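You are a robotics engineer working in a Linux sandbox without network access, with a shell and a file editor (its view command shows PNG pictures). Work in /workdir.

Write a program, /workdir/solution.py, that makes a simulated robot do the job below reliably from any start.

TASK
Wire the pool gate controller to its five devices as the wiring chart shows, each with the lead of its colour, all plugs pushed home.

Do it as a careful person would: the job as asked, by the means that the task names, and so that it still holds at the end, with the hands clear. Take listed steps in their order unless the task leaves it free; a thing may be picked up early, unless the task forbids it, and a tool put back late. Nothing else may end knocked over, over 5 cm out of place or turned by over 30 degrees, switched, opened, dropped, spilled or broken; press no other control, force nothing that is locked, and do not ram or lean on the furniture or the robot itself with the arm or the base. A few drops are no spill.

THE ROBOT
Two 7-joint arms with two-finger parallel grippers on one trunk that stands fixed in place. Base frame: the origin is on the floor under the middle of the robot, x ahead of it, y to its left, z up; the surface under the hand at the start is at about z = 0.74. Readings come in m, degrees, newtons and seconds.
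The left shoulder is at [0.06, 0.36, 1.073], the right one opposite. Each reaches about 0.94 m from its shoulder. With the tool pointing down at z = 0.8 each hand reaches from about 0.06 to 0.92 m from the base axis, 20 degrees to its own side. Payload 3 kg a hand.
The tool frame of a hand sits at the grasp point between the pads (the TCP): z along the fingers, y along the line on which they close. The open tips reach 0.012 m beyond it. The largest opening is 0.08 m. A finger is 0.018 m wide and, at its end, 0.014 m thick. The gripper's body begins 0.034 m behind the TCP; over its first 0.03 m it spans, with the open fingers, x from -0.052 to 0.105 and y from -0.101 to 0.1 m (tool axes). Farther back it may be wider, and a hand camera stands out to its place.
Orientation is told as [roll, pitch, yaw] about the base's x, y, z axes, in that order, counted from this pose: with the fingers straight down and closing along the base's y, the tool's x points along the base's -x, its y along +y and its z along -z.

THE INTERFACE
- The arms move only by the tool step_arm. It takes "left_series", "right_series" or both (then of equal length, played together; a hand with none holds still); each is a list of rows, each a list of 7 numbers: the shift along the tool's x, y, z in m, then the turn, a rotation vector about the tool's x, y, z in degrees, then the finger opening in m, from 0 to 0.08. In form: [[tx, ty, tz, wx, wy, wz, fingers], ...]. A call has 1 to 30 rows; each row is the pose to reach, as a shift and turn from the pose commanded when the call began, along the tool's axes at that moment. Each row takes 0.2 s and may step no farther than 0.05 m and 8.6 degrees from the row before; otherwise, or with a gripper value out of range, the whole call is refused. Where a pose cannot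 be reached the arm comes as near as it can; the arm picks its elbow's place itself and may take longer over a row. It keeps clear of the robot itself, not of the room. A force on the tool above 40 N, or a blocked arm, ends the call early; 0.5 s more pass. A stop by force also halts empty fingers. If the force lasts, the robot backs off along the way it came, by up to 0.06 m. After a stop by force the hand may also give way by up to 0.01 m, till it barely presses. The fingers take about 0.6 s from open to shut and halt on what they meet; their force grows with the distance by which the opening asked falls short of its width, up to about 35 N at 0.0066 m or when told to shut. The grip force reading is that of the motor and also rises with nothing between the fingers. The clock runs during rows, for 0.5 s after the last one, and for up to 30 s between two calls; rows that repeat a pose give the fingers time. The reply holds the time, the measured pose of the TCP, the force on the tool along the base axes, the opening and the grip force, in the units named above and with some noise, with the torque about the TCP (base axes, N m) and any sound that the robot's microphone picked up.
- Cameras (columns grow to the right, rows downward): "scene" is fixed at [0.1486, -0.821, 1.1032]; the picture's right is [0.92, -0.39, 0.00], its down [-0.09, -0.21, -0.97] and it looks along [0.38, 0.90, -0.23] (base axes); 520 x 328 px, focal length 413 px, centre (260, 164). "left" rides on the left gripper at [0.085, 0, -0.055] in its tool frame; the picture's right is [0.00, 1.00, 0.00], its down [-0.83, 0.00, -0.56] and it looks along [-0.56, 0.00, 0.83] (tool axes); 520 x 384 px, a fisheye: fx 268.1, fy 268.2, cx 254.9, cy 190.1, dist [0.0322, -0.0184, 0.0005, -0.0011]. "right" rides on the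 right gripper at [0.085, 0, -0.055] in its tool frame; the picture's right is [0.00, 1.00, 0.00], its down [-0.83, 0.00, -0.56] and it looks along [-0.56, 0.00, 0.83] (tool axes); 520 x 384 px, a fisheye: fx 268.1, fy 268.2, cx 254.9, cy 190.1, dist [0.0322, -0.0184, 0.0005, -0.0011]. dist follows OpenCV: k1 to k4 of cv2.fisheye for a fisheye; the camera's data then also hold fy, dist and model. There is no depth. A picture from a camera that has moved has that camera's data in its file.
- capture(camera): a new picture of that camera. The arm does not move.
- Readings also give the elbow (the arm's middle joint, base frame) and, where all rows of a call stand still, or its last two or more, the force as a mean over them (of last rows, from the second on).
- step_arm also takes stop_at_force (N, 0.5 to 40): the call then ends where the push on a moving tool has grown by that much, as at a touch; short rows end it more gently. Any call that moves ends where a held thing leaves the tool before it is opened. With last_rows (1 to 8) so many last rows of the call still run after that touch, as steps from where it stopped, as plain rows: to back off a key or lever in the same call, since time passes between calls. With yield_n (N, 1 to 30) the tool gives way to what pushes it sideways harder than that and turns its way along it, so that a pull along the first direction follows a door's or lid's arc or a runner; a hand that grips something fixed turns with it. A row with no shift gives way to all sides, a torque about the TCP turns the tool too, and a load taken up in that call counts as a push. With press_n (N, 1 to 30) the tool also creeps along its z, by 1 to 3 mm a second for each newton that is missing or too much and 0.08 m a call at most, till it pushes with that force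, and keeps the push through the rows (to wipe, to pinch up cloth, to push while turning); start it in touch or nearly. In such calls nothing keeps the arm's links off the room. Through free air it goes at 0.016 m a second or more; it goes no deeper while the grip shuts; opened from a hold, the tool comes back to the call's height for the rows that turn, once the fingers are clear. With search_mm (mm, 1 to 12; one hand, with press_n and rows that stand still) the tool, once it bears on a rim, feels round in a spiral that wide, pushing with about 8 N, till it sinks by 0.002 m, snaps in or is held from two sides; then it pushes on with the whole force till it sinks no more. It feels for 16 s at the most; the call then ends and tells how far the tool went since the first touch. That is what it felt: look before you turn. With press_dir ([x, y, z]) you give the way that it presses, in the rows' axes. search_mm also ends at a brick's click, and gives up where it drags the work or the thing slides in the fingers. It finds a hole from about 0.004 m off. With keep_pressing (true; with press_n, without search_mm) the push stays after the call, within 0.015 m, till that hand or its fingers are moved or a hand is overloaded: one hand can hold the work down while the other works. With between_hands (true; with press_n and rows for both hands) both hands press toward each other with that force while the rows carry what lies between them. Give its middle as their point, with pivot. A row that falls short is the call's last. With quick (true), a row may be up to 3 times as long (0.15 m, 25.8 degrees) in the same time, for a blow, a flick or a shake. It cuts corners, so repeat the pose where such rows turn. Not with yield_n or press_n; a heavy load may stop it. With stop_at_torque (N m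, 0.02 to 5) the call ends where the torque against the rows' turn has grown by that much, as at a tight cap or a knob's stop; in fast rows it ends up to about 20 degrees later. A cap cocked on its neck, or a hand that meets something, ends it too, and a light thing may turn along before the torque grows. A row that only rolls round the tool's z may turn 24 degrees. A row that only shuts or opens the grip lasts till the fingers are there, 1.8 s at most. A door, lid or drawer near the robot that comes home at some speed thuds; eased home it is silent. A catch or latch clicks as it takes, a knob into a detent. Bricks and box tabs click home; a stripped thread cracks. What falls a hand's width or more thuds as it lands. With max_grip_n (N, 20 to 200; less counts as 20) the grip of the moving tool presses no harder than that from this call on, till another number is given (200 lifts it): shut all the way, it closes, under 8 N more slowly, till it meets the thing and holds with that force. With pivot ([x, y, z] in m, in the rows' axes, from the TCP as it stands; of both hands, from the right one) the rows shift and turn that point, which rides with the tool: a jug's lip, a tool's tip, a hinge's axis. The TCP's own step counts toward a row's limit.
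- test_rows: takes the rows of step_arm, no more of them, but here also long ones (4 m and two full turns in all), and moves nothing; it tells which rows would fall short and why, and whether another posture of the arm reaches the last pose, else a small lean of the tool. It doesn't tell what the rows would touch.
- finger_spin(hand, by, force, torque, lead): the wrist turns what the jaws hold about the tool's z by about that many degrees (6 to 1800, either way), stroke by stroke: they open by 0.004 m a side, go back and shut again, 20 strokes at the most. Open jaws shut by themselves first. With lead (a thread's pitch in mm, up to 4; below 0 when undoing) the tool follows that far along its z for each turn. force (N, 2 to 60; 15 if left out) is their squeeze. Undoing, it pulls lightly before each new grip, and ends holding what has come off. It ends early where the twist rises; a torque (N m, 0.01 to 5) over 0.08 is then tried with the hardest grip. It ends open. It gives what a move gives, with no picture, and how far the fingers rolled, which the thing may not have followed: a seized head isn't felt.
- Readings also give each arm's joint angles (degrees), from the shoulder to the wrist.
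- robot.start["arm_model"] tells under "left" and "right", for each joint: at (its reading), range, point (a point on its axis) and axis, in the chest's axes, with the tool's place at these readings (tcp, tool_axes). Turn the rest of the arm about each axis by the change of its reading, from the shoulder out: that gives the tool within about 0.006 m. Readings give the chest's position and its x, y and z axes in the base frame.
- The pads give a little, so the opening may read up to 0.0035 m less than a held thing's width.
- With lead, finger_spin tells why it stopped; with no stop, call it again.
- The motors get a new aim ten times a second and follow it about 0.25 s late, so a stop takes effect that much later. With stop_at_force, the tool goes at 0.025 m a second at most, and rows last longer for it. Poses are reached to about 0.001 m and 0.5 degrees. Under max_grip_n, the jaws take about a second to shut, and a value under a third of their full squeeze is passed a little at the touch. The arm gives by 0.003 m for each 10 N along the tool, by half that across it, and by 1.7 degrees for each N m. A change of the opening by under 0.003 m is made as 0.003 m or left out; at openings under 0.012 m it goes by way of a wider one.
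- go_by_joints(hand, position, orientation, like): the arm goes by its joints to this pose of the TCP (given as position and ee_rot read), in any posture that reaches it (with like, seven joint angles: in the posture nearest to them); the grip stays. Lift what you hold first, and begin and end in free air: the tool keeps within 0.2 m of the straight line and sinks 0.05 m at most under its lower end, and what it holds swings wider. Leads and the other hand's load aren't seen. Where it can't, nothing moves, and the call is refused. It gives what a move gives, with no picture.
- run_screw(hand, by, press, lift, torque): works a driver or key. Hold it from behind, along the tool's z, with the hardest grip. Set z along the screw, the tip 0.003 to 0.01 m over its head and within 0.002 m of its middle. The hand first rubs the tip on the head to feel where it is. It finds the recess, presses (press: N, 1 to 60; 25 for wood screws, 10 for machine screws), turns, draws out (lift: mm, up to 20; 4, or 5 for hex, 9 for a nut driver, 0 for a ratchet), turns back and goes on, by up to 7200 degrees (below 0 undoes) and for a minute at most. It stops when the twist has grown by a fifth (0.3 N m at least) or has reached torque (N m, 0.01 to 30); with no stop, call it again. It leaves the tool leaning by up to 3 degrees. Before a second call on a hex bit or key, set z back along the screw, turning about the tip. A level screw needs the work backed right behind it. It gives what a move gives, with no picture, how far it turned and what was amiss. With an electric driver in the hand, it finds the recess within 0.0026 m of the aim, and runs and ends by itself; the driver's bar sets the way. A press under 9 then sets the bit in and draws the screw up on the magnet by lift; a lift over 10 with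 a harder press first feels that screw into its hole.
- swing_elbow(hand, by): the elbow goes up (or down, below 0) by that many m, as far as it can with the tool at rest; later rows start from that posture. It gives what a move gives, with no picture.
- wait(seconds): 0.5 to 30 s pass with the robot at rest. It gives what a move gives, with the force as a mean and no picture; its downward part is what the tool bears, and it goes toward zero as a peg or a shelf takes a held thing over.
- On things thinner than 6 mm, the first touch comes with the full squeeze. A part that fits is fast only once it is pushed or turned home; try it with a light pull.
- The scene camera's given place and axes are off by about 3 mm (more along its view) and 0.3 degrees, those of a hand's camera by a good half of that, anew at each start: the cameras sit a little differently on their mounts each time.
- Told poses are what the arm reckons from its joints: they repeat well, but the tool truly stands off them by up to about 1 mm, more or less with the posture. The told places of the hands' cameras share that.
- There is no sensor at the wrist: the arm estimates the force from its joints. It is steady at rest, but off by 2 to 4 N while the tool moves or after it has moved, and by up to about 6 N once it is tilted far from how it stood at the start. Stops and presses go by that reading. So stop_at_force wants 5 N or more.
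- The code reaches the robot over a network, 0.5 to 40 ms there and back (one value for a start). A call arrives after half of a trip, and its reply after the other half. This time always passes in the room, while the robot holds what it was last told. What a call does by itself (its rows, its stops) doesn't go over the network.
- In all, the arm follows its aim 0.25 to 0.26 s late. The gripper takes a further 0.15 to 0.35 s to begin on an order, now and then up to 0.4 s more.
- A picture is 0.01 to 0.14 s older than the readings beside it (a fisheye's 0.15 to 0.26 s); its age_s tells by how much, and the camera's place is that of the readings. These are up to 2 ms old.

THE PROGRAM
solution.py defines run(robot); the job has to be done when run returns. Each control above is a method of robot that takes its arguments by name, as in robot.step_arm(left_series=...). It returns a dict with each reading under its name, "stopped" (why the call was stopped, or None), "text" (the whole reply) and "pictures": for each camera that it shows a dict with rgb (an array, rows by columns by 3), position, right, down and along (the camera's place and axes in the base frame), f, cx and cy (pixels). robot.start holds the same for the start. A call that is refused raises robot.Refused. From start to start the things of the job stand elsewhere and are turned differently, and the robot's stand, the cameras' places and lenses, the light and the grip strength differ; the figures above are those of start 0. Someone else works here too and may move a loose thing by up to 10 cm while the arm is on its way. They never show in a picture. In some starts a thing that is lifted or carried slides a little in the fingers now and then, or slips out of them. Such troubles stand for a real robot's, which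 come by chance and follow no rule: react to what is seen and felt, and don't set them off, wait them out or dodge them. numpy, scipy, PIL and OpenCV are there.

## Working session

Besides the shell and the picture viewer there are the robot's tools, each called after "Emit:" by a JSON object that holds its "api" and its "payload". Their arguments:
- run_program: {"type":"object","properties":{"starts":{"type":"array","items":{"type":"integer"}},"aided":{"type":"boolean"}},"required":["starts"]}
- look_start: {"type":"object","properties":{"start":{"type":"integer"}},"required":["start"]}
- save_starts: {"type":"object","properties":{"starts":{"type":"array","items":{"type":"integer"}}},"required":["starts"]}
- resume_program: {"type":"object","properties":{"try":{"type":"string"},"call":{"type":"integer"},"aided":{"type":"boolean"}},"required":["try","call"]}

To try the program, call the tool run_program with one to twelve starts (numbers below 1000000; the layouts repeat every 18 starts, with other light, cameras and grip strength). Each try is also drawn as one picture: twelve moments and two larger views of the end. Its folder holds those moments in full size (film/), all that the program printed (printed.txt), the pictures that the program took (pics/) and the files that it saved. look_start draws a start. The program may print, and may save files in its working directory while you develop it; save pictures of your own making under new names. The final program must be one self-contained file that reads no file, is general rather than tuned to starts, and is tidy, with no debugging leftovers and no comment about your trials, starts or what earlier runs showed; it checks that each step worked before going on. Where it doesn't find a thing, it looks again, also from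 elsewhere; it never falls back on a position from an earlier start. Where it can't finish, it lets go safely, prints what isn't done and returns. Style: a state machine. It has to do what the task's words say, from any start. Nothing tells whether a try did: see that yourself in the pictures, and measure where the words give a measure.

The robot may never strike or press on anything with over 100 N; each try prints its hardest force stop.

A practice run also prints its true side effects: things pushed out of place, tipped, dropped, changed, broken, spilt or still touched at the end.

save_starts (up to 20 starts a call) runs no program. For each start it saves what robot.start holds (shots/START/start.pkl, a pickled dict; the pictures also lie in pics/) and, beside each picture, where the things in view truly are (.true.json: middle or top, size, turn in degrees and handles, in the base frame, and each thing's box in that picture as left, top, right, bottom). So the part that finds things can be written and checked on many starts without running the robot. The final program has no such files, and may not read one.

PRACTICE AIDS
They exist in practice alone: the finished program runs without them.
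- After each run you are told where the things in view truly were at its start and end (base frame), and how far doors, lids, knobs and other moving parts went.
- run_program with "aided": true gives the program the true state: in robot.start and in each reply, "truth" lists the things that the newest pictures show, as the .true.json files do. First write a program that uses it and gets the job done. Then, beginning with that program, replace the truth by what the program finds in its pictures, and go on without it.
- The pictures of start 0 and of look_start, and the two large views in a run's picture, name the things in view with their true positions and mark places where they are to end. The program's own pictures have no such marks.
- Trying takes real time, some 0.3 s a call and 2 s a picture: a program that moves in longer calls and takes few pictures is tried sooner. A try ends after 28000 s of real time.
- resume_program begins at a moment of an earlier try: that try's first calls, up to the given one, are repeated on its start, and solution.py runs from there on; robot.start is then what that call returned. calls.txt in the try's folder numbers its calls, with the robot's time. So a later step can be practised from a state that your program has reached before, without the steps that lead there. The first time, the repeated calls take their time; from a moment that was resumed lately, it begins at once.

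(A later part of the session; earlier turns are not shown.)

Emit:
{"api": "resume_program", "payload": {"try": "050_start129", "call": 136}}

```text
start 129: the program ran to its end; ended at 263 s after 15 calls; force stops 1, the hardest at 40 N; side effects: pg orange lead b is still touched; picture: runs/054_start129/film.png
truly, at the start (base frame, m): blue gate lead middle [0.725, 0.032, 0.744]; blue plug middle [0.716, 0.318, 0.747], turned 3.0 degrees; blue plug middle [0.717, -0.252, 0.747], turned -173.0 degrees; red gate lead middle [0.665, -0.056, 0.744]; red plug middle [0.695, 0.228, 0.748], turned -5.0 degrees; red plug middle [0.636, -0.34, 0.747], turned 174.0 degrees; green gate lead middle [0.546, -0.088, 0.743]; green plug middle [0.518, 0.199, 0.747], turned 6.0 degrees; green plug middle [0.577, -0.374, 0.747], turned -174.0 degrees; orange gate lead middle [0.719, 0.104, 0.745]; orange plug middle [0.696, 0.387, 0.747], turned 3.0 degrees; orange plug middle [0.734, -0.18, 0.747], turned -179.0 degrees; yellow gate lead middle [0.679, 0.217, 0.743]; yellow plug middle [0.629, 0.5, 0.747], turned 10.0 degrees; yellow plug middle [0.743, -0.061, 0.75], turned -166.0 degrees
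truly, at the end (base frame, m): blue gate lead middle [0.692, 0.026, 0.744]; blue plug middle [0.716, 0.311, 0.747], turned -14.0 degrees; blue plug middle [0.717, -0.259, 0.747], turned -166.0 degrees; red gate lead middle [0.537, 0.079, 0.745]; red plug middle [0.585, 0.318, 0.747], turned -58.0 degrees; red plug middle [0.609, -0.191, 0.747], turned -164.0 degrees; green gate lead middle [0.546, -0.088, 0.743]; green plug middle [0.518, 0.199, 0.747], turned 6.0 degrees; green plug middle [0.577, -0.374, 0.747], turned -174.0 degrees; orange gate lead middle [0.675, -0.072, 0.745]; orange plug middle [0.685, 0.21, 0.747], turned -179.0 degrees; orange plug middle [0.622, -0.236, 0.75], turned -168.0 degrees; yellow gate lead middle [0.537, 0.343, 0.743]; yellow plug middle [0.66, 0.541, 0.747], turned -56.0 degrees; yellow plug middle [0.631, 0.118, 0.747], turned -143.0 degrees
243.5 [0.6302, -0.2417, 0.7551] [-0.2, 35.3, -77.9] F [0.7, 3.5, -0.7] w 0.0204 21.2  []
245.0 [0.6302, -0.2417, 0.7551] [-0.2, 35.3, -77.9] F [0.8, 3.5, -0.7] w 0.0264 0.0  []
246.1 [0.6305, -0.2418, 0.7594] [-12.2, 34.5, -85.0] F [0.1, 3.0, -1.2] w 0.0264 0.2  []
248.1 [0.6305, -0.2417, 0.7594] [-12.3, 34.5, -85.0] F [0.1, 3.4, -1.1] w 0.0194 17.1  []
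249.4 [0.6305, -0.2419, 0.7598] [-12.3, 34.5, -85.0] F [0.4, 2.5, -1.4] w 0.0254 0.0  []
250.6 [0.6302, -0.2424, 0.76] [12.2, 34.7, -71.0] F [-0.3, 1.7, -1.2] w 0.0254 0.1  []
252.2 [0.6304, -0.2414, 0.7599] [11.7, 34.5, -71.3] F [-0.1, 1.6, -1.8] w 0.0197 17.1  []
253.7 [0.6304, -0.2414, 0.7599] [11.7, 34.5, -71.3] F [0.0, 1.5, -1.9] w 0.0257 0.0  []
254.8 [0.6294, -0.2422, 0.7633] [19.2, 33.4, -67.0] F [0.3, 1.8, 0.0] w 0.0257 0.1  []
256.5 [0.6297, -0.2418, 0.7632] [19.1, 33.7, -67.1] F [1.3, 1.1, 0.0] w 0.0144 16.7  []
258.0 [0.6297, -0.2417, 0.7632] [19.1, 33.7, -67.1] F [1.3, 1.3, -0.4] w 0.0254 0.0  []
259.1 [0.6298, -0.2425, 0.7626] [0.0, 35.1, -78.2] F [-1.0, 3.8, -1.3] w 0.0254 0.0  []
260.5 [0.6287, -0.2436, 0.7633] [-18.5, 33.7, -88.8] F [-4.3, 0.9, -0.5] w 0.0254 0.0 stopped in row 3 (right hand): the force on the tool passed its limit at 40 N (the reading ['stops so far: 1, the hardest at 40 N']
262.6 [0.629, -0.245, 0.7646] [-18.8, 33.5, -89.1] F [-1.3, 3.9, -0.4] w 0.0149 15.2  ['stops so far: 1, the hardest at 40 N']
```

```bash
cd /workdir && sed -n 1,200p src/d_sight.py; cat rs2.py
```

```text
# ------------------------------------------------------------ seeing leads

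# Hue and usual saturation of each lead, with the table taken as neutral.
TINTS = {"red": (27.7, 1.15), "orange": (43.3, 0.95), "yellow": (71.5, 0.75),
         "green": (163.5, 0.55), "blue": (-112.5, 0.72)}
TABLE_EDGE = -0.27
BODY_HALF = np.array([0.0135, 0.0075, 0.0075])
BOOT_END = -0.023
CABLE_RADIUS = 0.0022
STATIONS = np.arange(-0.032, 0.023, 0.001)


def corners(low, high):
    return np.array(list(itertools.product(*zip(low, high))))


BODY_POINTS = np.vstack([corners(-half, half) for half in BODY_HALF - 0.002 * (1 - np.eye(3))])
BOOT_POINTS = np.vstack([corners([x, -r, -r], [x, r, r]) for x, r in ((-0.012, 0.0045), (BOOT_END - 0.004, 0.003))])


def tip_points(colour):
    width, height, length = TIPS[CHART[colour][2]]
    return corners([BODY_HALF[0], -width / 2, -height / 2], [BODY_HALF[0] + length, width / 2, height / 2])


class Picture:
    """A view with the leads' colours picked out."""

    def __init__(self, view):
        self.view, self.free = view, view.free()
        ground = view.on_level(None, 0.0)
        table = self.free & (ground[..., 0] < 0) & (ground[..., 0] > TABLE_EDGE) & (np.abs(ground[..., 1]) < 0.55)
        white = np.median(view.rgb[table if table.sum() > 3000 else self.free], axis=0)
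        red, green, blue = np.moveaxis((view.rgb / np.maximum(white, 1)).astype(np.float32), -1, 0)
        self.tint = np.dstack([red - green, (red + green) / 2 - blue])
        smooth = cv2.GaussianBlur(np.dstack([self.tint, (red + green + blue) / 3]), (0, 0), 0.6)
        hue = np.degrees(np.arctan2(smooth[..., 1], smooth[..., 0]))
        self.saturation = np.hypot(smooth[..., 0], smooth[..., 1]) / (smooth[..., 2] + 0.05)
        off = np.array([np.abs(wrap(hue - own)) for own, _ in TINTS.values()])
        self.cover = {colour: ((off.argmin(0) == k) & (off[k] < 25)) * np.clip(self.saturation / usual * 3 - 0.6, 0, 1)
                      for k, (colour, (_, usual)) in enumerate(TINTS.items())}

    def foreign(self, colour):
        """Cover by the leads of all other colours."""
        return np.max([cover for other, cover in self.cover.items() if other != colour], axis=0)

    def strength(self, colour):
        """How much of a colour each pixel holds; it mixes linearly at edges."""
        return self.tint @ heading(TINTS[colour][0])[:2].astype(np.float32)


def read_pixels(image, pixels):
    return ndimage.map_coordinates(image, np.moveaxis(pixels, -1, 0)[::-1], output=float, order=1)


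class Plug:
    """A plug's place (the middle of its body) and axes (x towards the tip)."""

    def __init__(self, colour, place, axes):
        self.colour, self.place, self.axes = colour, np.array(place, float), axes
        self.yaw, self.pitch = bearing(axes[:, 0]), np.degrees(np.arcsin(axes[2, 0]))
        self.cable, self.socket, self.covered, self.seen = None, None, None, True

    def points(self, own):
        return np.asarray(own) @ self.axes.T + self.place

    def changed(self, change):
        """The plug shifted (in mm) and turned, both in its own axes."""
        return Plug(self.colour, self.points(change[:3] / 1000), self.axes @ turn_by(change[3:]))

    def pitched(self, angle, about=0.0):
        """The plug with its tip raised by an angle, turned about a point that far ahead of its middle."""
        axes = self.axes @ turn("y", -angle)
        return Plug(self.colour, self.place + about * (self.axes - axes)[:, 0], axes)


def outline_edges(picture, plug, reach):
    """Where a picture shows the edge of a plug's body near its expected outline.

    Returns points of the body, their outward normals and the pixels found
    for them, and the number of points that were looked for.
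    """
    view = picture.view
    pixels = view.project(plug.points(BODY_POINTS))
    ring = cv2.convexHull(pixels.astype(np.float32), returnPoints=False)[:, 0]
    own, normals = [], []
    for a, b in zip(ring, np.roll(ring, -1)):
        edge = pixels[b] - pixels[a]
        count = int(np.linalg.norm(edge) / 1.5)
        own += [BODY_POINTS[a] + (BODY_POINTS[b] - BODY_POINTS[a]) * (k + 0.5) / count for k in range(count)]
        normals += [np.array([edge[1], -edge[0]]) / max(np.linalg.norm(edge), 1e-9)] * count
    own, normals = np.reshape(own, (-1, 3)), np.reshape(normals, (-1, 2))
    at = view.project(plug.points(own))
    wanted = read_pixels(picture.free, at) > 0.5
    for part in (BOOT_POINTS, tip_points(plug.colour)):
        shape = cv2.convexHull(view.project(plug.points(part)).astype(np.float32))
        wanted &= np.array([cv2.pointPolygonTest(shape, tuple(p), True) < -1 for p in at], bool)
    own, normals, at = own[wanted], normals[wanted], at[wanted]

    span = max(reach * view.focal[0] / np.linalg.norm(plug.place - view.place), 1.5) + 2
    steps = np.arange(-span, span + 0.01, 0.5)
    lines = at[:, None] + steps[:, None] * normals[:, None]
    level, cover = read_pixels(picture.strength(plug.colour), lines), read_pixels(picture.cover[plug.colour], lines)
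    each = np.arange(len(at))
    best = np.argmax((level[:, :-8] - level[:, 8:]) * (cover[:, :-8] > 0.5) * (cover[:, 8:] < 0.5)
                     + 0.5 * (level[:, 3:-5] - level[:, 5:-3]), axis=1)
    window = level[each[:, None], best[:, None] + np.arange(9)]
    fall = window[:, 0] - window[:, -1]
    inside = np.clip((window - window[:, -1:]) / np.maximum(fall, 1e-6)[:, None], 0, 1).sum(1)
    offset = steps[best] + 0.5 * (inside - 0.5)
    found = (cover[each, best] > 0.5) & (cover[each, best + 8] < 0.5) & (fall > 0.04)
    return own[found], normals[found], (at + offset[:, None] * normals)[found], len(at)


def fit_plug(pictures, guess, spread, reaches=(0.005, 0.002, 0.001)):
    """Fit a plug's outline to pictures, keeping within about `spread` of the guess.

    Returns the plug and the share of its outline that the pictures bear out.
    """
    def misses(change):
        plug = guess.changed(change * spread)
        return np.concatenate([((picture.view.project(plug.points(own)) - found) * normals).sum(1)
                               for picture, (own, normals, found, _) in zip(pictures, edges)])

    change = np.zeros(6)
    for reach in reaches:
        edges = [outline_edges(picture, guess.changed(change * spread), reach) for picture in pictures]
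        change = least_squares(lambda c: np.r_[misses(c) / 0.8, c], change, loss="soft_l1", f_scale=0.8, max_nfev=8).x
    return guess.changed(change * spread), (np.abs(misses(change)) < 1).sum() / max(sum(e[3] for e in edges), 20)


def colour_share(picture, plug):
    """How much of the top of a plug's body has the plug's colour in a picture."""
    top = plug.points(grid_of(np.linspace(-0.011, 0.011, 9), np.linspace(-0.005, 0.005, 5), BODY_HALF[2]))
    return picture.view.sample(picture.cover[plug.colour], top).mean()


def cover_along(picture, plug):
    """How surely, from 0 to 1, another lead lies over a plug at each of its STATIONS."""
    top = grid_of(STATIONS, [-0.004, 0.0, 0.004], BODY_HALF[2])
    top[np.abs(STATIONS) > BODY_HALF[0], :, 1:] = 0.0, 0.002
    foreign, saturation = (picture.view.sample(image, plug.points(top))
                           for image in (picture.foreign(plug.colour), picture.saturation))
    # The metal tip may mirror a warm colour, though not one as strong as a lead's.
    foreign[(STATIONS > BODY_HALF[0])[:, None] & (saturation < 0.5)] = 0
    return np.clip(3 * ndimage.uniform_filter1d(foreign, 3, axis=0).max(1) - 1.2, 0, 1)


class Plan:
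    """The leads as seen from above, put together from several pictures."""

    PITCH = 0.002
    X, Y = np.arange(TABLE_EDGE, 0.06, PITCH), np.arange(-0.66, 0.66, PITCH)

    def __init__(self, pictures, seated):
        self.pictures, self.boxes = pictures, fixed_boxes(seated)
        self.cables, self.bodies = self._layer(CABLE_RADIUS, 6), self._layer(BODY_HALF[2], 6)
        # With the pictures weighed more evenly, only cables that lie on the table show in full.
        self.grounded = {colour: layer ** 2 for colour, layer in self._layer(CABLE_RADIUS, 1).items()}

    def _layer(self, z, falloff):
        """Each colour's cover of the level at a height; a picture counts by a power of its nearness."""
        grid = grid_of(self.X, self.Y, z)
        open_table = np.min([box_distance(grid, *box) for box in self.boxes], axis=0) > 0.001
        sums, total = dict.fromkeys(TINTS, 0.0), 1e-9
        for picture in self.pictures:
            view = picture.view
            sight = grid - view.place
            weight = (view.sample(picture.free, grid) > 0.99) * open_table / np.linalg.norm(sight, axis=-1) ** falloff
            for box in self.boxes:
                behind = grid[..., 0] > box[0][0] - 0.01
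                weight[behind] *= ray_box(view.place, sight[behind], *box) > 1
            total = total + weight
            for colour in TINTS:
                sums[colour] = sums[colour] + weight * view.sample(picture.cover[colour], grid)
        return {colour: (sums[colour] / total).astype(np.float32) for colour in TINTS}

    def read(self, layer, points):
        cells = (np.asarray(points)[..., :2] - [self.X[0], self.Y[0]]) / self.PITCH
        return read_pixels(layer, cells[..., ::-1])

    def witnesses(self, place, count=2):
        """The nearest pictures that show a place."""
        showing = [picture for picture in self.pictures if read_pixels(
            picture.free, picture.view.project(place + corners(-BODY_HALF, BODY_HALF))).mean() > 0.7]
        return sorted(showing, key=lambda picture: np.linalg.norm(picture.view.place - place))[:count]

    def find_plugs(self, colour, count):
        """Patches of a colour that may be plugs lying on the table, each with its merit from 0 to 3."""
        left, grid, found = self.bodies[colour].copy(), grid_of(self.X, self.Y, BODY_HALF[2]), []
        for _ in range(count + 4):
            thick = cv2.GaussianBlur(left, (0, 0), 0.005 / self.PITCH)
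            if thick.max() < 0.36 or sum(merit > 2.2 for merit, _ in found) >= count:
                break
            plug = self._lay_plug(colour, grid[np.unravel_index(np.argmax(thick), thick.shape)])
            pictures = self.witnesses(plug.place)
            if pictures:
                plug, support = fit_plug(pictures, plug, np.array([4, 4, 0.3, 0.5, 0.5, 8]))
# rs2.py RUN 'loose socket names, comma separated' ['python lines']
from fl import *
run=sys.argv[1]; fr,m=fcal(run); loose=sys.argv[2].split(',')
cal={h:[m[h].tolist(),[*map(float,fr.origin),float(fr.yaw)]] for h in HANDS}
seated={n:True for n in SOCKETS if n not in loose}
s=f'''
def run(robot):
    global SPY,STORY
    SPY=Spy(robot); STORY=open('story.txt','w'); j=DevJob(SPY); SPY.arms=j.arms; cal={cal!r}
    for h,a in j.arms.items(): a.settle(np.array(cal[h][0]),Frame(*cal[h][1]))
    for name in SOCKETS: j.servers[name]=[arm for arm in j.arms.values() if all(arm.reaches(working_place(seated_plug(name, out)), WORK_FACING) for out in (-0.01, 0.06))]
    j.seated={seated!r}; j.locate=j.survey
    {(sys.argv[3] if len(sys.argv)>3 else 'pass').replace(chr(10),chr(10)+'    ')}
    j.run(); print('actions',j.actions,'calls',SPY.n,'clock',SPY.last['clock'])
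'''
open('xr.py','w').write(s); os.system('sh mk.sh dev2.py xr.py')
```

```bash
cd /workdir && sed -n 1,70p src/a_base.py; grep -n "CHART\b" -A8 src/b_panel.py | head -60
```

```text
"""Wire the pool gate controller to its five devices.

The states of the job:

    locate -> survey -> choose -> take -> grasp -> carry -> stretch -> aim -> push -> ease -> release -> survey
    survey -> inspect -> finish -> report

Plugs that lie too near the panel or the table's edge, or under other leads,
are first moved (rake, draw, lay, put_down).  A flat tip on edge goes through
turn_over, a plug that does not go home through back_off, withdraw or reseat,
and a step that fails its check through recover.

Lengths are in metres, angles in degrees.  The panel frame has its origin on
the table under the controller's middle socket, x into the panel, y to the
left and z up.
"""
import collections
import functools
import itertools

import cv2
import numpy as np
from scipy import ndimage
from scipy.optimize import least_squares
from scipy.spatial.transform import Rotation

HANDS = ("left", "right")
SIDE = {"left": 1.0, "right": -1.0}
UP = np.array([0.0, 0.0, 1.0])
TOOL_DOWN = np.diag([-1.0, 1.0, -1.0])
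TABLE_Z = 0.74


# ---------------------------------------------------------------- geometry

def turn(axis, angle):
    return Rotation.from_euler(axis, angle, degrees=True).as_matrix()


def turn_by(vector):
    return Rotation.from_rotvec(vector, degrees=True).as_matrix()


def turn_between(start, end):
    """Rotation vector, in the outer frame, that takes one orientation to another."""
    return Rotation.from_matrix(end @ start.T).as_rotvec(degrees=True)


def heading(yaw):
    return np.array([np.cos(np.radians(yaw)), np.sin(np.radians(yaw)), 0.0])


def bearing(way):
    return np.degrees(np.arctan2(way[1], way[0]))


def wrap(angle):
    return (angle + 180.0) % 360.0 - 180.0


def camera_behind(lean, yaw):
    """Fingers lean towards `yaw`; the camera trails and looks ahead."""
    return turn("z", yaw) @ turn("y", -lean) @ TOOL_DOWN


@functools.lru_cache(maxsize=None)
def camera_ahead(lean, yaw):
    """Fingers lean towards `yaw`; the camera leads and looks down."""
    return camera_behind(lean, yaw) @ turn("z", 180)

18:CHART = {"green": ("EXIT", "exit button", "jack"),
19-         "red": ("POWER", "power supply", "barrel"),
20-         "yellow": ("NETWORK", "network box", "flat"),
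21-         "orange": ("STRIKE", "gate strike", "barrel"),
22-         "blue": ("READER", "card reader", "flat")}
23-
24-# Width, height and length of each kind of plug's metal tip.
25-TIPS = {"jack": (0.0035, 0.0035, 0.014), "barrel": (0.0055, 0.0055, 0.010), "flat": (0.0117, 0.008, 0.013)}
26-
--
30:for _colour, (_port, _device, _) in CHART.items():
31-    SOCKETS[_device] = HOUSINGS[_device][0], _colour
32-    SOCKETS[_port] = PORTS[_port], _colour
33-
34-
35-def socket_place(name):
36-    return np.array([0.0, SOCKETS[name][0], SOCKET_HEIGHT])
37-
38-
--
113:    kind = CHART[SOCKETS[name][1]][2]
114-    half = 32 if name == "card reader" else 21 if kind == "flat" else 15
115-    y, z = np.abs(np.meshgrid(*[pitch * np.arange(-half, half + 1)] * 2))
116-    width, height, _ = np.add(TIPS[kind], 0.001) / 2
117-    if name == "card reader":
118-        shape = np.abs(np.maximum(y, z) - 0.0118) < 0.0016
119-    else:
120-        shape = (y > width) | (z > height) if kind == "flat" else np.hypot(y, z) > width
121-    steps = pitch * np.arange(-half - round(reach / pitch), half + round(reach / pitch) + 1)
```

```bash
cd /workdir && sed -n 200,332p src/d_sight.py; cat dev2.py mk.sh ed.py; sed -n 1,60p fl.py
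```

```text
                plug, support = fit_plug(pictures, plug, np.array([4, 4, 0.3, 0.5, 0.5, 8]))
                found.append((thick.max() + support + colour_share(pictures[0], plug), plug))
            left[box_distance((grid - plug.place) @ plug.axes, [BOOT_END, 0, 0], BODY_HALF * [1, 0, 0]) < 0.015] = 0
        return found

    def find_exit(self, colour):
        """A stand-in for a plug, where its cable runs off the table or between the housings; else None."""
        grid = grid_of(self.X, self.Y, BODY_HALF[2])
        at_edge = 0.004 - np.abs(grid[..., 0] - TABLE_EDGE - 0.01)
        beyond = np.maximum(at_edge, grid[..., 0]) * (self.cables[colour] > 0.6)
        place = grid[np.unravel_index(np.argmax(beyond), beyond.shape)]
        if beyond.max() <= 0:
            return None
        way = self._follow(colour, place, range(0, 360, 30))
        yaw = bearing(place - way[min(2, len(way) - 1)])
        return Plug(colour, place - BOOT_END * heading(yaw), turn("z", yaw))

    def _lay_plug(self, colour, near):
        """The best way to lay a plug's shape over a thick patch of its colour."""
        body = grid_of(np.linspace(-0.011, 0.011, 7), [-0.005, 0.0, 0.005], 0.0).reshape(-1, 3)
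        boot = grid_of(np.linspace(-0.03, -0.016, 5), 0.0, 0.0)
        beside = grid_of(np.linspace(-0.011, 0.011, 7), [-0.013, 0.013], 0.0).reshape(-1, 3)
        ahead = grid_of([0.019, 0.023, 0.028], [-0.003, 0.003], 0.0).reshape(-1, 3)
        yaws = np.arange(-180, 180, 6)
        places = near + grid_of(np.arange(-4, 5) * 0.002, np.arange(-4, 5) * 0.002, 0.0).reshape(-1, 3)
        score = sum(weight * self.read(self.bodies[colour], places[:, None, None]
                                       + part @ turn("z", yaws[:, None]).swapaxes(1, 2)).mean(-1)
                    for weight, part in ((1.5, body), (0.6, boot), (-0.6, beside), (-0.6, ahead)))
        k, j = np.unravel_index(np.argmax(score), score.shape)
        return Plug(colour, places[k], turn("z", yaws[j]))

    def trace_cable(self, plug):
        """Points along a plug's cable: from its boot, or else from the nearest place at which much of it shows."""
        way = self._follow(plug.colour, plug.points([BOOT_END, 0, 0]), [plug.yaw + 180])
        grid = grid_of(self.X, self.Y, CABLE_RADIUS)
        distance = np.linalg.norm(grid - plug.place, axis=-1)
        for nearest, furthest in ((0.035, 0.12), (0.09, 0.16), (0.16, 0.3)):
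            showing = (self.cables[plug.colour] > 0.35) & (distance > nearest) & (distance < furthest)
            if len(way) <= 15 and showing.any():
                start = grid[showing][np.argmin(distance[showing])]
                yaws = bearing(start - plug.place) + np.arange(-60, 61, 20)
                way = max(way, self._follow(plug.colour, start, yaws), key=len)
        return way

    def _follow(self, colour, start, yaws, length=0.36, step=0.006):
        """Follow a cable over the table, setting out in one of some directions, until it is lost."""
        layer = cv2.GaussianBlur(self.cables[colour], (0, 0), 0.8) ** 0.7
        ways = [(0.0, yaw, [np.r_[start[:2], CABLE_RADIUS]]) for yaw in yaws]
        for _ in range(int(length / step)):
            options = [(score - (bend / 40) ** 2, yaw + bend, way + [way[-1] + step * heading(yaw + bend)])
                       for score, yaw, way in ways for bend in range(-30, 31, 10)]
            gains = self.read(layer, [way[-1] for _, _, way in options])
            ways = sorted(((s + g, yaw, way) for (s, yaw, way), g in zip(options, gains)), key=lambda w: -w[0])[:25]
        way = np.array(ways[0][2])
        lost = ndimage.maximum_filter1d(self.read(layer, way), 9, origin=-4) < 0.25
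        return way[:max(np.argmax(lost), 1)] if lost.any() else way


def facet_edges(colour):
    """Rows of points along those edges of a plug that show from above."""
    kind = CHART[colour][2]
    half, end = 500 * TIPS[kind][0], 1000 * (BODY_HALF[0] + TIPS[kind][2])
    along = [([x, side * y, z], [x + 10, side * y, z])
             for side in (1, -1) for y, z in ((5.25, 7.5), (7.5, 5.25)) for x in (-10.5, 0.5)]
    across = [(x, -4.5, 4.5, z) for x, z in ((-13.5, 5.25), (-11.25, 7.5), (11.25, 7.5))]
    if kind == "flat":
        across += [(13.5, -4.5, 4.5, 4.0), (end - 2, -3.5, 3.5, 4.0), (end, -3.5, 3.5, 2.5)]
    else:
        across += [(13.5, -4.5, 4.5, 5.25), (13.5, -5.25, -half - 1, -5.25), (13.5, half + 1, 5.25, -5.25),
                   (end - 0.7, -0.4 * half, 0.4 * half, 0.0)]
    edges = along + [([x, a, z], [x, b, z]) for x, a, b, z in across]
    return np.array([np.linspace(*ends, 7) for ends in edges]) / 1000


# How far a held plug may be from a guess, as in Plug.changed, and the changes to search in units of that.
HELD_SPREAD = np.array([4, 1, 2.5, 0.01, 6, 1])
HELD_CHANGES = np.array(list(itertools.product(
    np.linspace(-1.4, 1.4, 57), np.linspace(-1, 1, 21), np.linspace(-1, 1, 7), [0], [-0.4, 0, 0.4], [-1, 0, 1])))


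def fit_facets(picture, guess):
    """Fit a plug that is seen from close above by the edges of its facets.

    Returns the plug and a score for those edges, which is 0 if the picture shows no such plug.
    """
    view, edges = picture.view, facet_edges(guess.colour)
    steps, each = np.arange(-400, 401) / 10, np.arange(len(edges))
    image = cv2.GaussianBlur(view.rgb.astype(np.float32), (0, 0), 0.6) / max(view.rgb.mean(), 1)

    def middles(change):
        return view.project(guess.changed(change * HELD_SPREAD).points(edges)).mean(1)

    change = np.zeros(6)
    for shifts in (2.5 * HELD_CHANGES, 0.6 * HELD_CHANGES, np.zeros((1, 6))):
        pixels = view.project(guess.changed(change * HELD_SPREAD).points(edges))
        normals = (pixels[:, -1] - pixels[:, 0])[:, ::-1] * [1, -1]
        normals /= np.linalg.norm(normals, axis=1, keepdims=True)
        lines = (pixels[:, None] + steps[:, None, None] * normals[:, None, None]).astype(np.float32)
        profiles = np.array([cv2.remap(image, line, None, cv2.INTER_CUBIC).mean(1) for line in lines])
        strength = np.linalg.norm(np.roll(profiles, 5, 1) - np.roll(profiles, -5, 1), axis=-1)
        slopes = np.array([((middles(change + step) - middles(change)) * normals).sum(1) for step in np.eye(6)])
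        cells = np.clip(np.round((shifts @ slopes - steps[0]) * 10).astype(int), 20, len(steps) - 21)
        scores = np.sqrt(strength + 0.01)[each, cells].sum(1) - 0.02 * ((change + shifts) ** 2).sum(1)
        best = np.argmax(scores)
        near = np.argmax(strength[each[:, None], cells[best][:, None] + np.arange(-12, 13)], axis=1)
        peaks = cells[best] + near - 12
        weights = np.clip(strength[each, peaks] / 0.1, 0, 1) * (near % 24 > 0)
        found = pixels.mean(1) + steps[peaks, None] * normals
        change = least_squares(lambda c: np.r_[((middles(c) - found) * normals).sum(1) * weights / 0.25, c],
                               change + shifts[best], loss="soft_l1").x
    plug = guess.changed(change * HELD_SPREAD)
    return plug, scores[best] * (colour_share(picture, plug) > 0.4 and weights.mean() > 0.35)


def sight_held(picture, guess):
    """The plug in the jaws, which may have swivelled between the pads; None if the picture does not show it."""
    fits = [fit_facets(picture, guess.pitched(angle, -0.008)) for angle in range(-24, 37, 12)]
    plug, score = max(fits, key=lambda fit: fit[1] - min(0.002 * (fit[0].pitch - guess.pitch) ** 2, 0.12))
    return plug if score > 0 else None


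def tip_is_level(picture, plug):
    """Whether a flat tip shows its wide side to a camera above it."""
    width, height, length = TIPS["flat"]
    across = np.arange(-45, 46) * 0.0002

    def edge_strength(wide, high):
        face = plug.points(grid_of(BODY_HALF[0] + length * np.linspace(0.25, 0.8, 8), across, high / 2))
        slope = np.abs(np.gradient(picture.view.sample(picture.view.grey(), face).mean(0)))
        shifts = np.arange(-3, 4) * 0.0002
        return np.sqrt(np.interp(shifts - wide / 2, across, slope) * np.interp(shifts + wide / 2, across, slope)).max()

    return edge_strength(width, height) > 0.7 * edge_strength(height, width)
import traceback
def say(*a):
    print(*a, file=SPY.log, flush=True); print(SPY.n,*a, file=STORY, flush=True)
def hs(h): return f"{h.arm.hand[0] if h.arm else '-'} {h.plug.colour}->{h.plug.socket} at{(h.plug.place[:2]*1000).round().astype(int).tolist()} y{h.plug.yaw:.0f} {'' if h.plug.seen else 'UNSEEN '}reach{h.reach*1000:.0f} hy{h.yaw} l{h.lean:.0f} g{h.gap*1000:.0f} o{h.opening*1000:.0f} c{h.cost:.1f}"
_fit=sight_held; LAST={}
def sight_held(picture,guess):
    r=_fit(picture,guess); LAST['fit']=None if r is None else np.r_[(r.place-guess.place)*1000,r.pitch-guess.pitch].round(1)
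    pickle.dump((guess.colour,guess.place,guess.axes),open(f'guess{SPY.n:03d}.pk','wb')); return r
class DevJob(Job):
    k=0
    def run(s):
        after={s.locate:s.report,s.recover:s.finish,s.finish:s.report}; state=s.locate
        while state:
            try: state=s.step(state)
            except (Trouble,ValueError,s.robot.Refused) as t: print(f"{state.__name__}: {t}"); state=after.get(state,s.recover)
    def step(s,state):
        name=state.__name__; n0=SPY.n
        try: nxt=state()
        except (Trouble,s.robot.Refused) as e:
            say('!',name,e); raise
        except Exception:
            say(traceback.format_exc()); raise
        if name=='choose':
            what='BLANK' if s.blanks else 'rake '+s.arm.hand if s.purpose=='rake' else 'RESEAT '+s.socket if s.purpose=='reseat' else s.purpose+' '+hs(s.hold)
            say(f'#{s.k}',what,'doubt' if s.scene.doubtful else '',*s.scene.doubtful)
            ex=[] if s.purpose in('rake','reseat') or s.blanks else [[s.hold.place-heading(s.hold.yaw+90)*(s.hold.opening/2+.014),s.hold.place+heading(s.hold.yaw+90)*(s.hold.opening/2+.014)]]
            cv2.imwrite(f'plan{s.k:02d}.png',draw_plan(s.scene.plan,s.scene.plugs,1.0,ex)); s.k+=1
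        if name=='take' and nxt!=s.grasp: say('  replan',s.hold and round(s.hold.cost,1))
        if name=='grasp': say('  took',hs(s.hold)[-38:],'w',s.arm.read('grip_width'))
        if name=='lay': say('  laid',(s.arm.place[:2]*1000).round(),round(np.degrees(np.arctan2(s.arm.facing[1,2],s.arm.facing[0,2]))))
        if name=='aim': say('  aim',LAST['fit'],nxt.__name__)
        if name=='push': say('  push',((s.arm.place-s.tool_pose(0)[0])*1000).round(1),'search'*(SPY.n-n0>2),'S'*('snap' in s.arm.heard))
        if name=='ease' and SPY.n>n0: say('  ease',SPY.n-n0,'S'*('snap' in s.arm.heard),nxt.__name__)
        if name=='stretch' and SPY.n>n0+2: say('  stretched')
        if name=='draw': say('  drew',(s.arm.place[:2]*1000).round())
        if name in('release','inspect','reseat'): say('  '+name,nxt.__name__,10-len(s.undone()))
        pop=any('pop' in a.heard for a in s.arms.values())
        if pop and not s.pop: say('  POP in',name)
        s.pop=pop
        return nxt
    pop=False
    def tow(s,*p):
        r=Job.tow(s,*p)
        if not r: say('  SNAG',(s.arm.reply['stopped'] or '')[-30:])
        return r
    def gap_at(s,name):
        g=Job.gap_at(s,name); say('    gap',name,None if g is None else round(g*1000,1)); return g
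def run(robot):
    global SPY,STORY
    SPY=Spy(robot); STORY=open('story.txt','w'); j=DevJob(SPY); SPY.arms=j.arms
    j.run(); print('actions',j.actions,'calls',SPY.n,'clock',SPY.last['clock'])
cat src/[a-f]_*.py dev.py "$@" > solution.py
def sub(f,a,b,n=1):
    s=open(f).read(); assert s.count(a)>=1,(f,a); open(f,'w').write(s.replace(a,b,n))
def between(f,a,b,new):
    s=open(f).read(); i=s.index(a); j=s.index(b,i) if b else len(s); open(f,'w').write(s[:i]+new+s[j:])
A,B,C,D,E,J=['src/'+n+'.py' for n in ('a_base','b_panel','c_arm','d_sight','e_plan','f_job')]
from ld import *
def fpics(run):
    out=[]
    for f in sorted(glob.glob(f'runs/{run}/pics/*.json'),key=lambda f:int(os.path.basename(f).split('_')[0])):
        n,h=os.path.basename(f)[:-5].split('_')[:2]
        if int(n)==0 or 'true' in f: continue
        out.append((int(n),h,f))
    return out
def fview(p,opening=0.08,mount=np.zeros(6),frame=Frame()):
    d=json.load(open(p[2])); d['rgb']=cv2.imread(p[2][:-5]+'.png')[...,::-1].copy(); v=View(d,p[1],opening,mount,frame); v.name=p[0]; return v
def fcal(run):
    f=f'runs/{run}/cal.pk'
    if not os.path.exists(f):
        P=fpics(run); panel,score=find_panel([fview(p) for p in P[:2]])
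        panel,mounts,n=calibrate([fview(p,frame=panel) for p in P[2:8]],panel,0.0003)
        pickle.dump(((*panel.origin,panel.yaw),mounts),open(f,'wb')); print(score,n)
    fr,m=pickle.load(open(f,'rb')); return Frame(*fr),m
def fviews(run,nums,opening=0.06):
    fr,m=fcal(run); return [fview(p,opening,m[p[1]],fr) for p in fpics(run) if p[0] in nums]
class FakeRobot:
    def __init__(s,start): s.start=pickle.load(open(f'shots/{start}/start.pkl','rb'))
def farms(start,frame):
    r=FakeRobot(start); arms={h:Arm(r,h) for h in HANDS}
    for a in arms.values(): a.settle(np.zeros(6),frame)
    return arms
```

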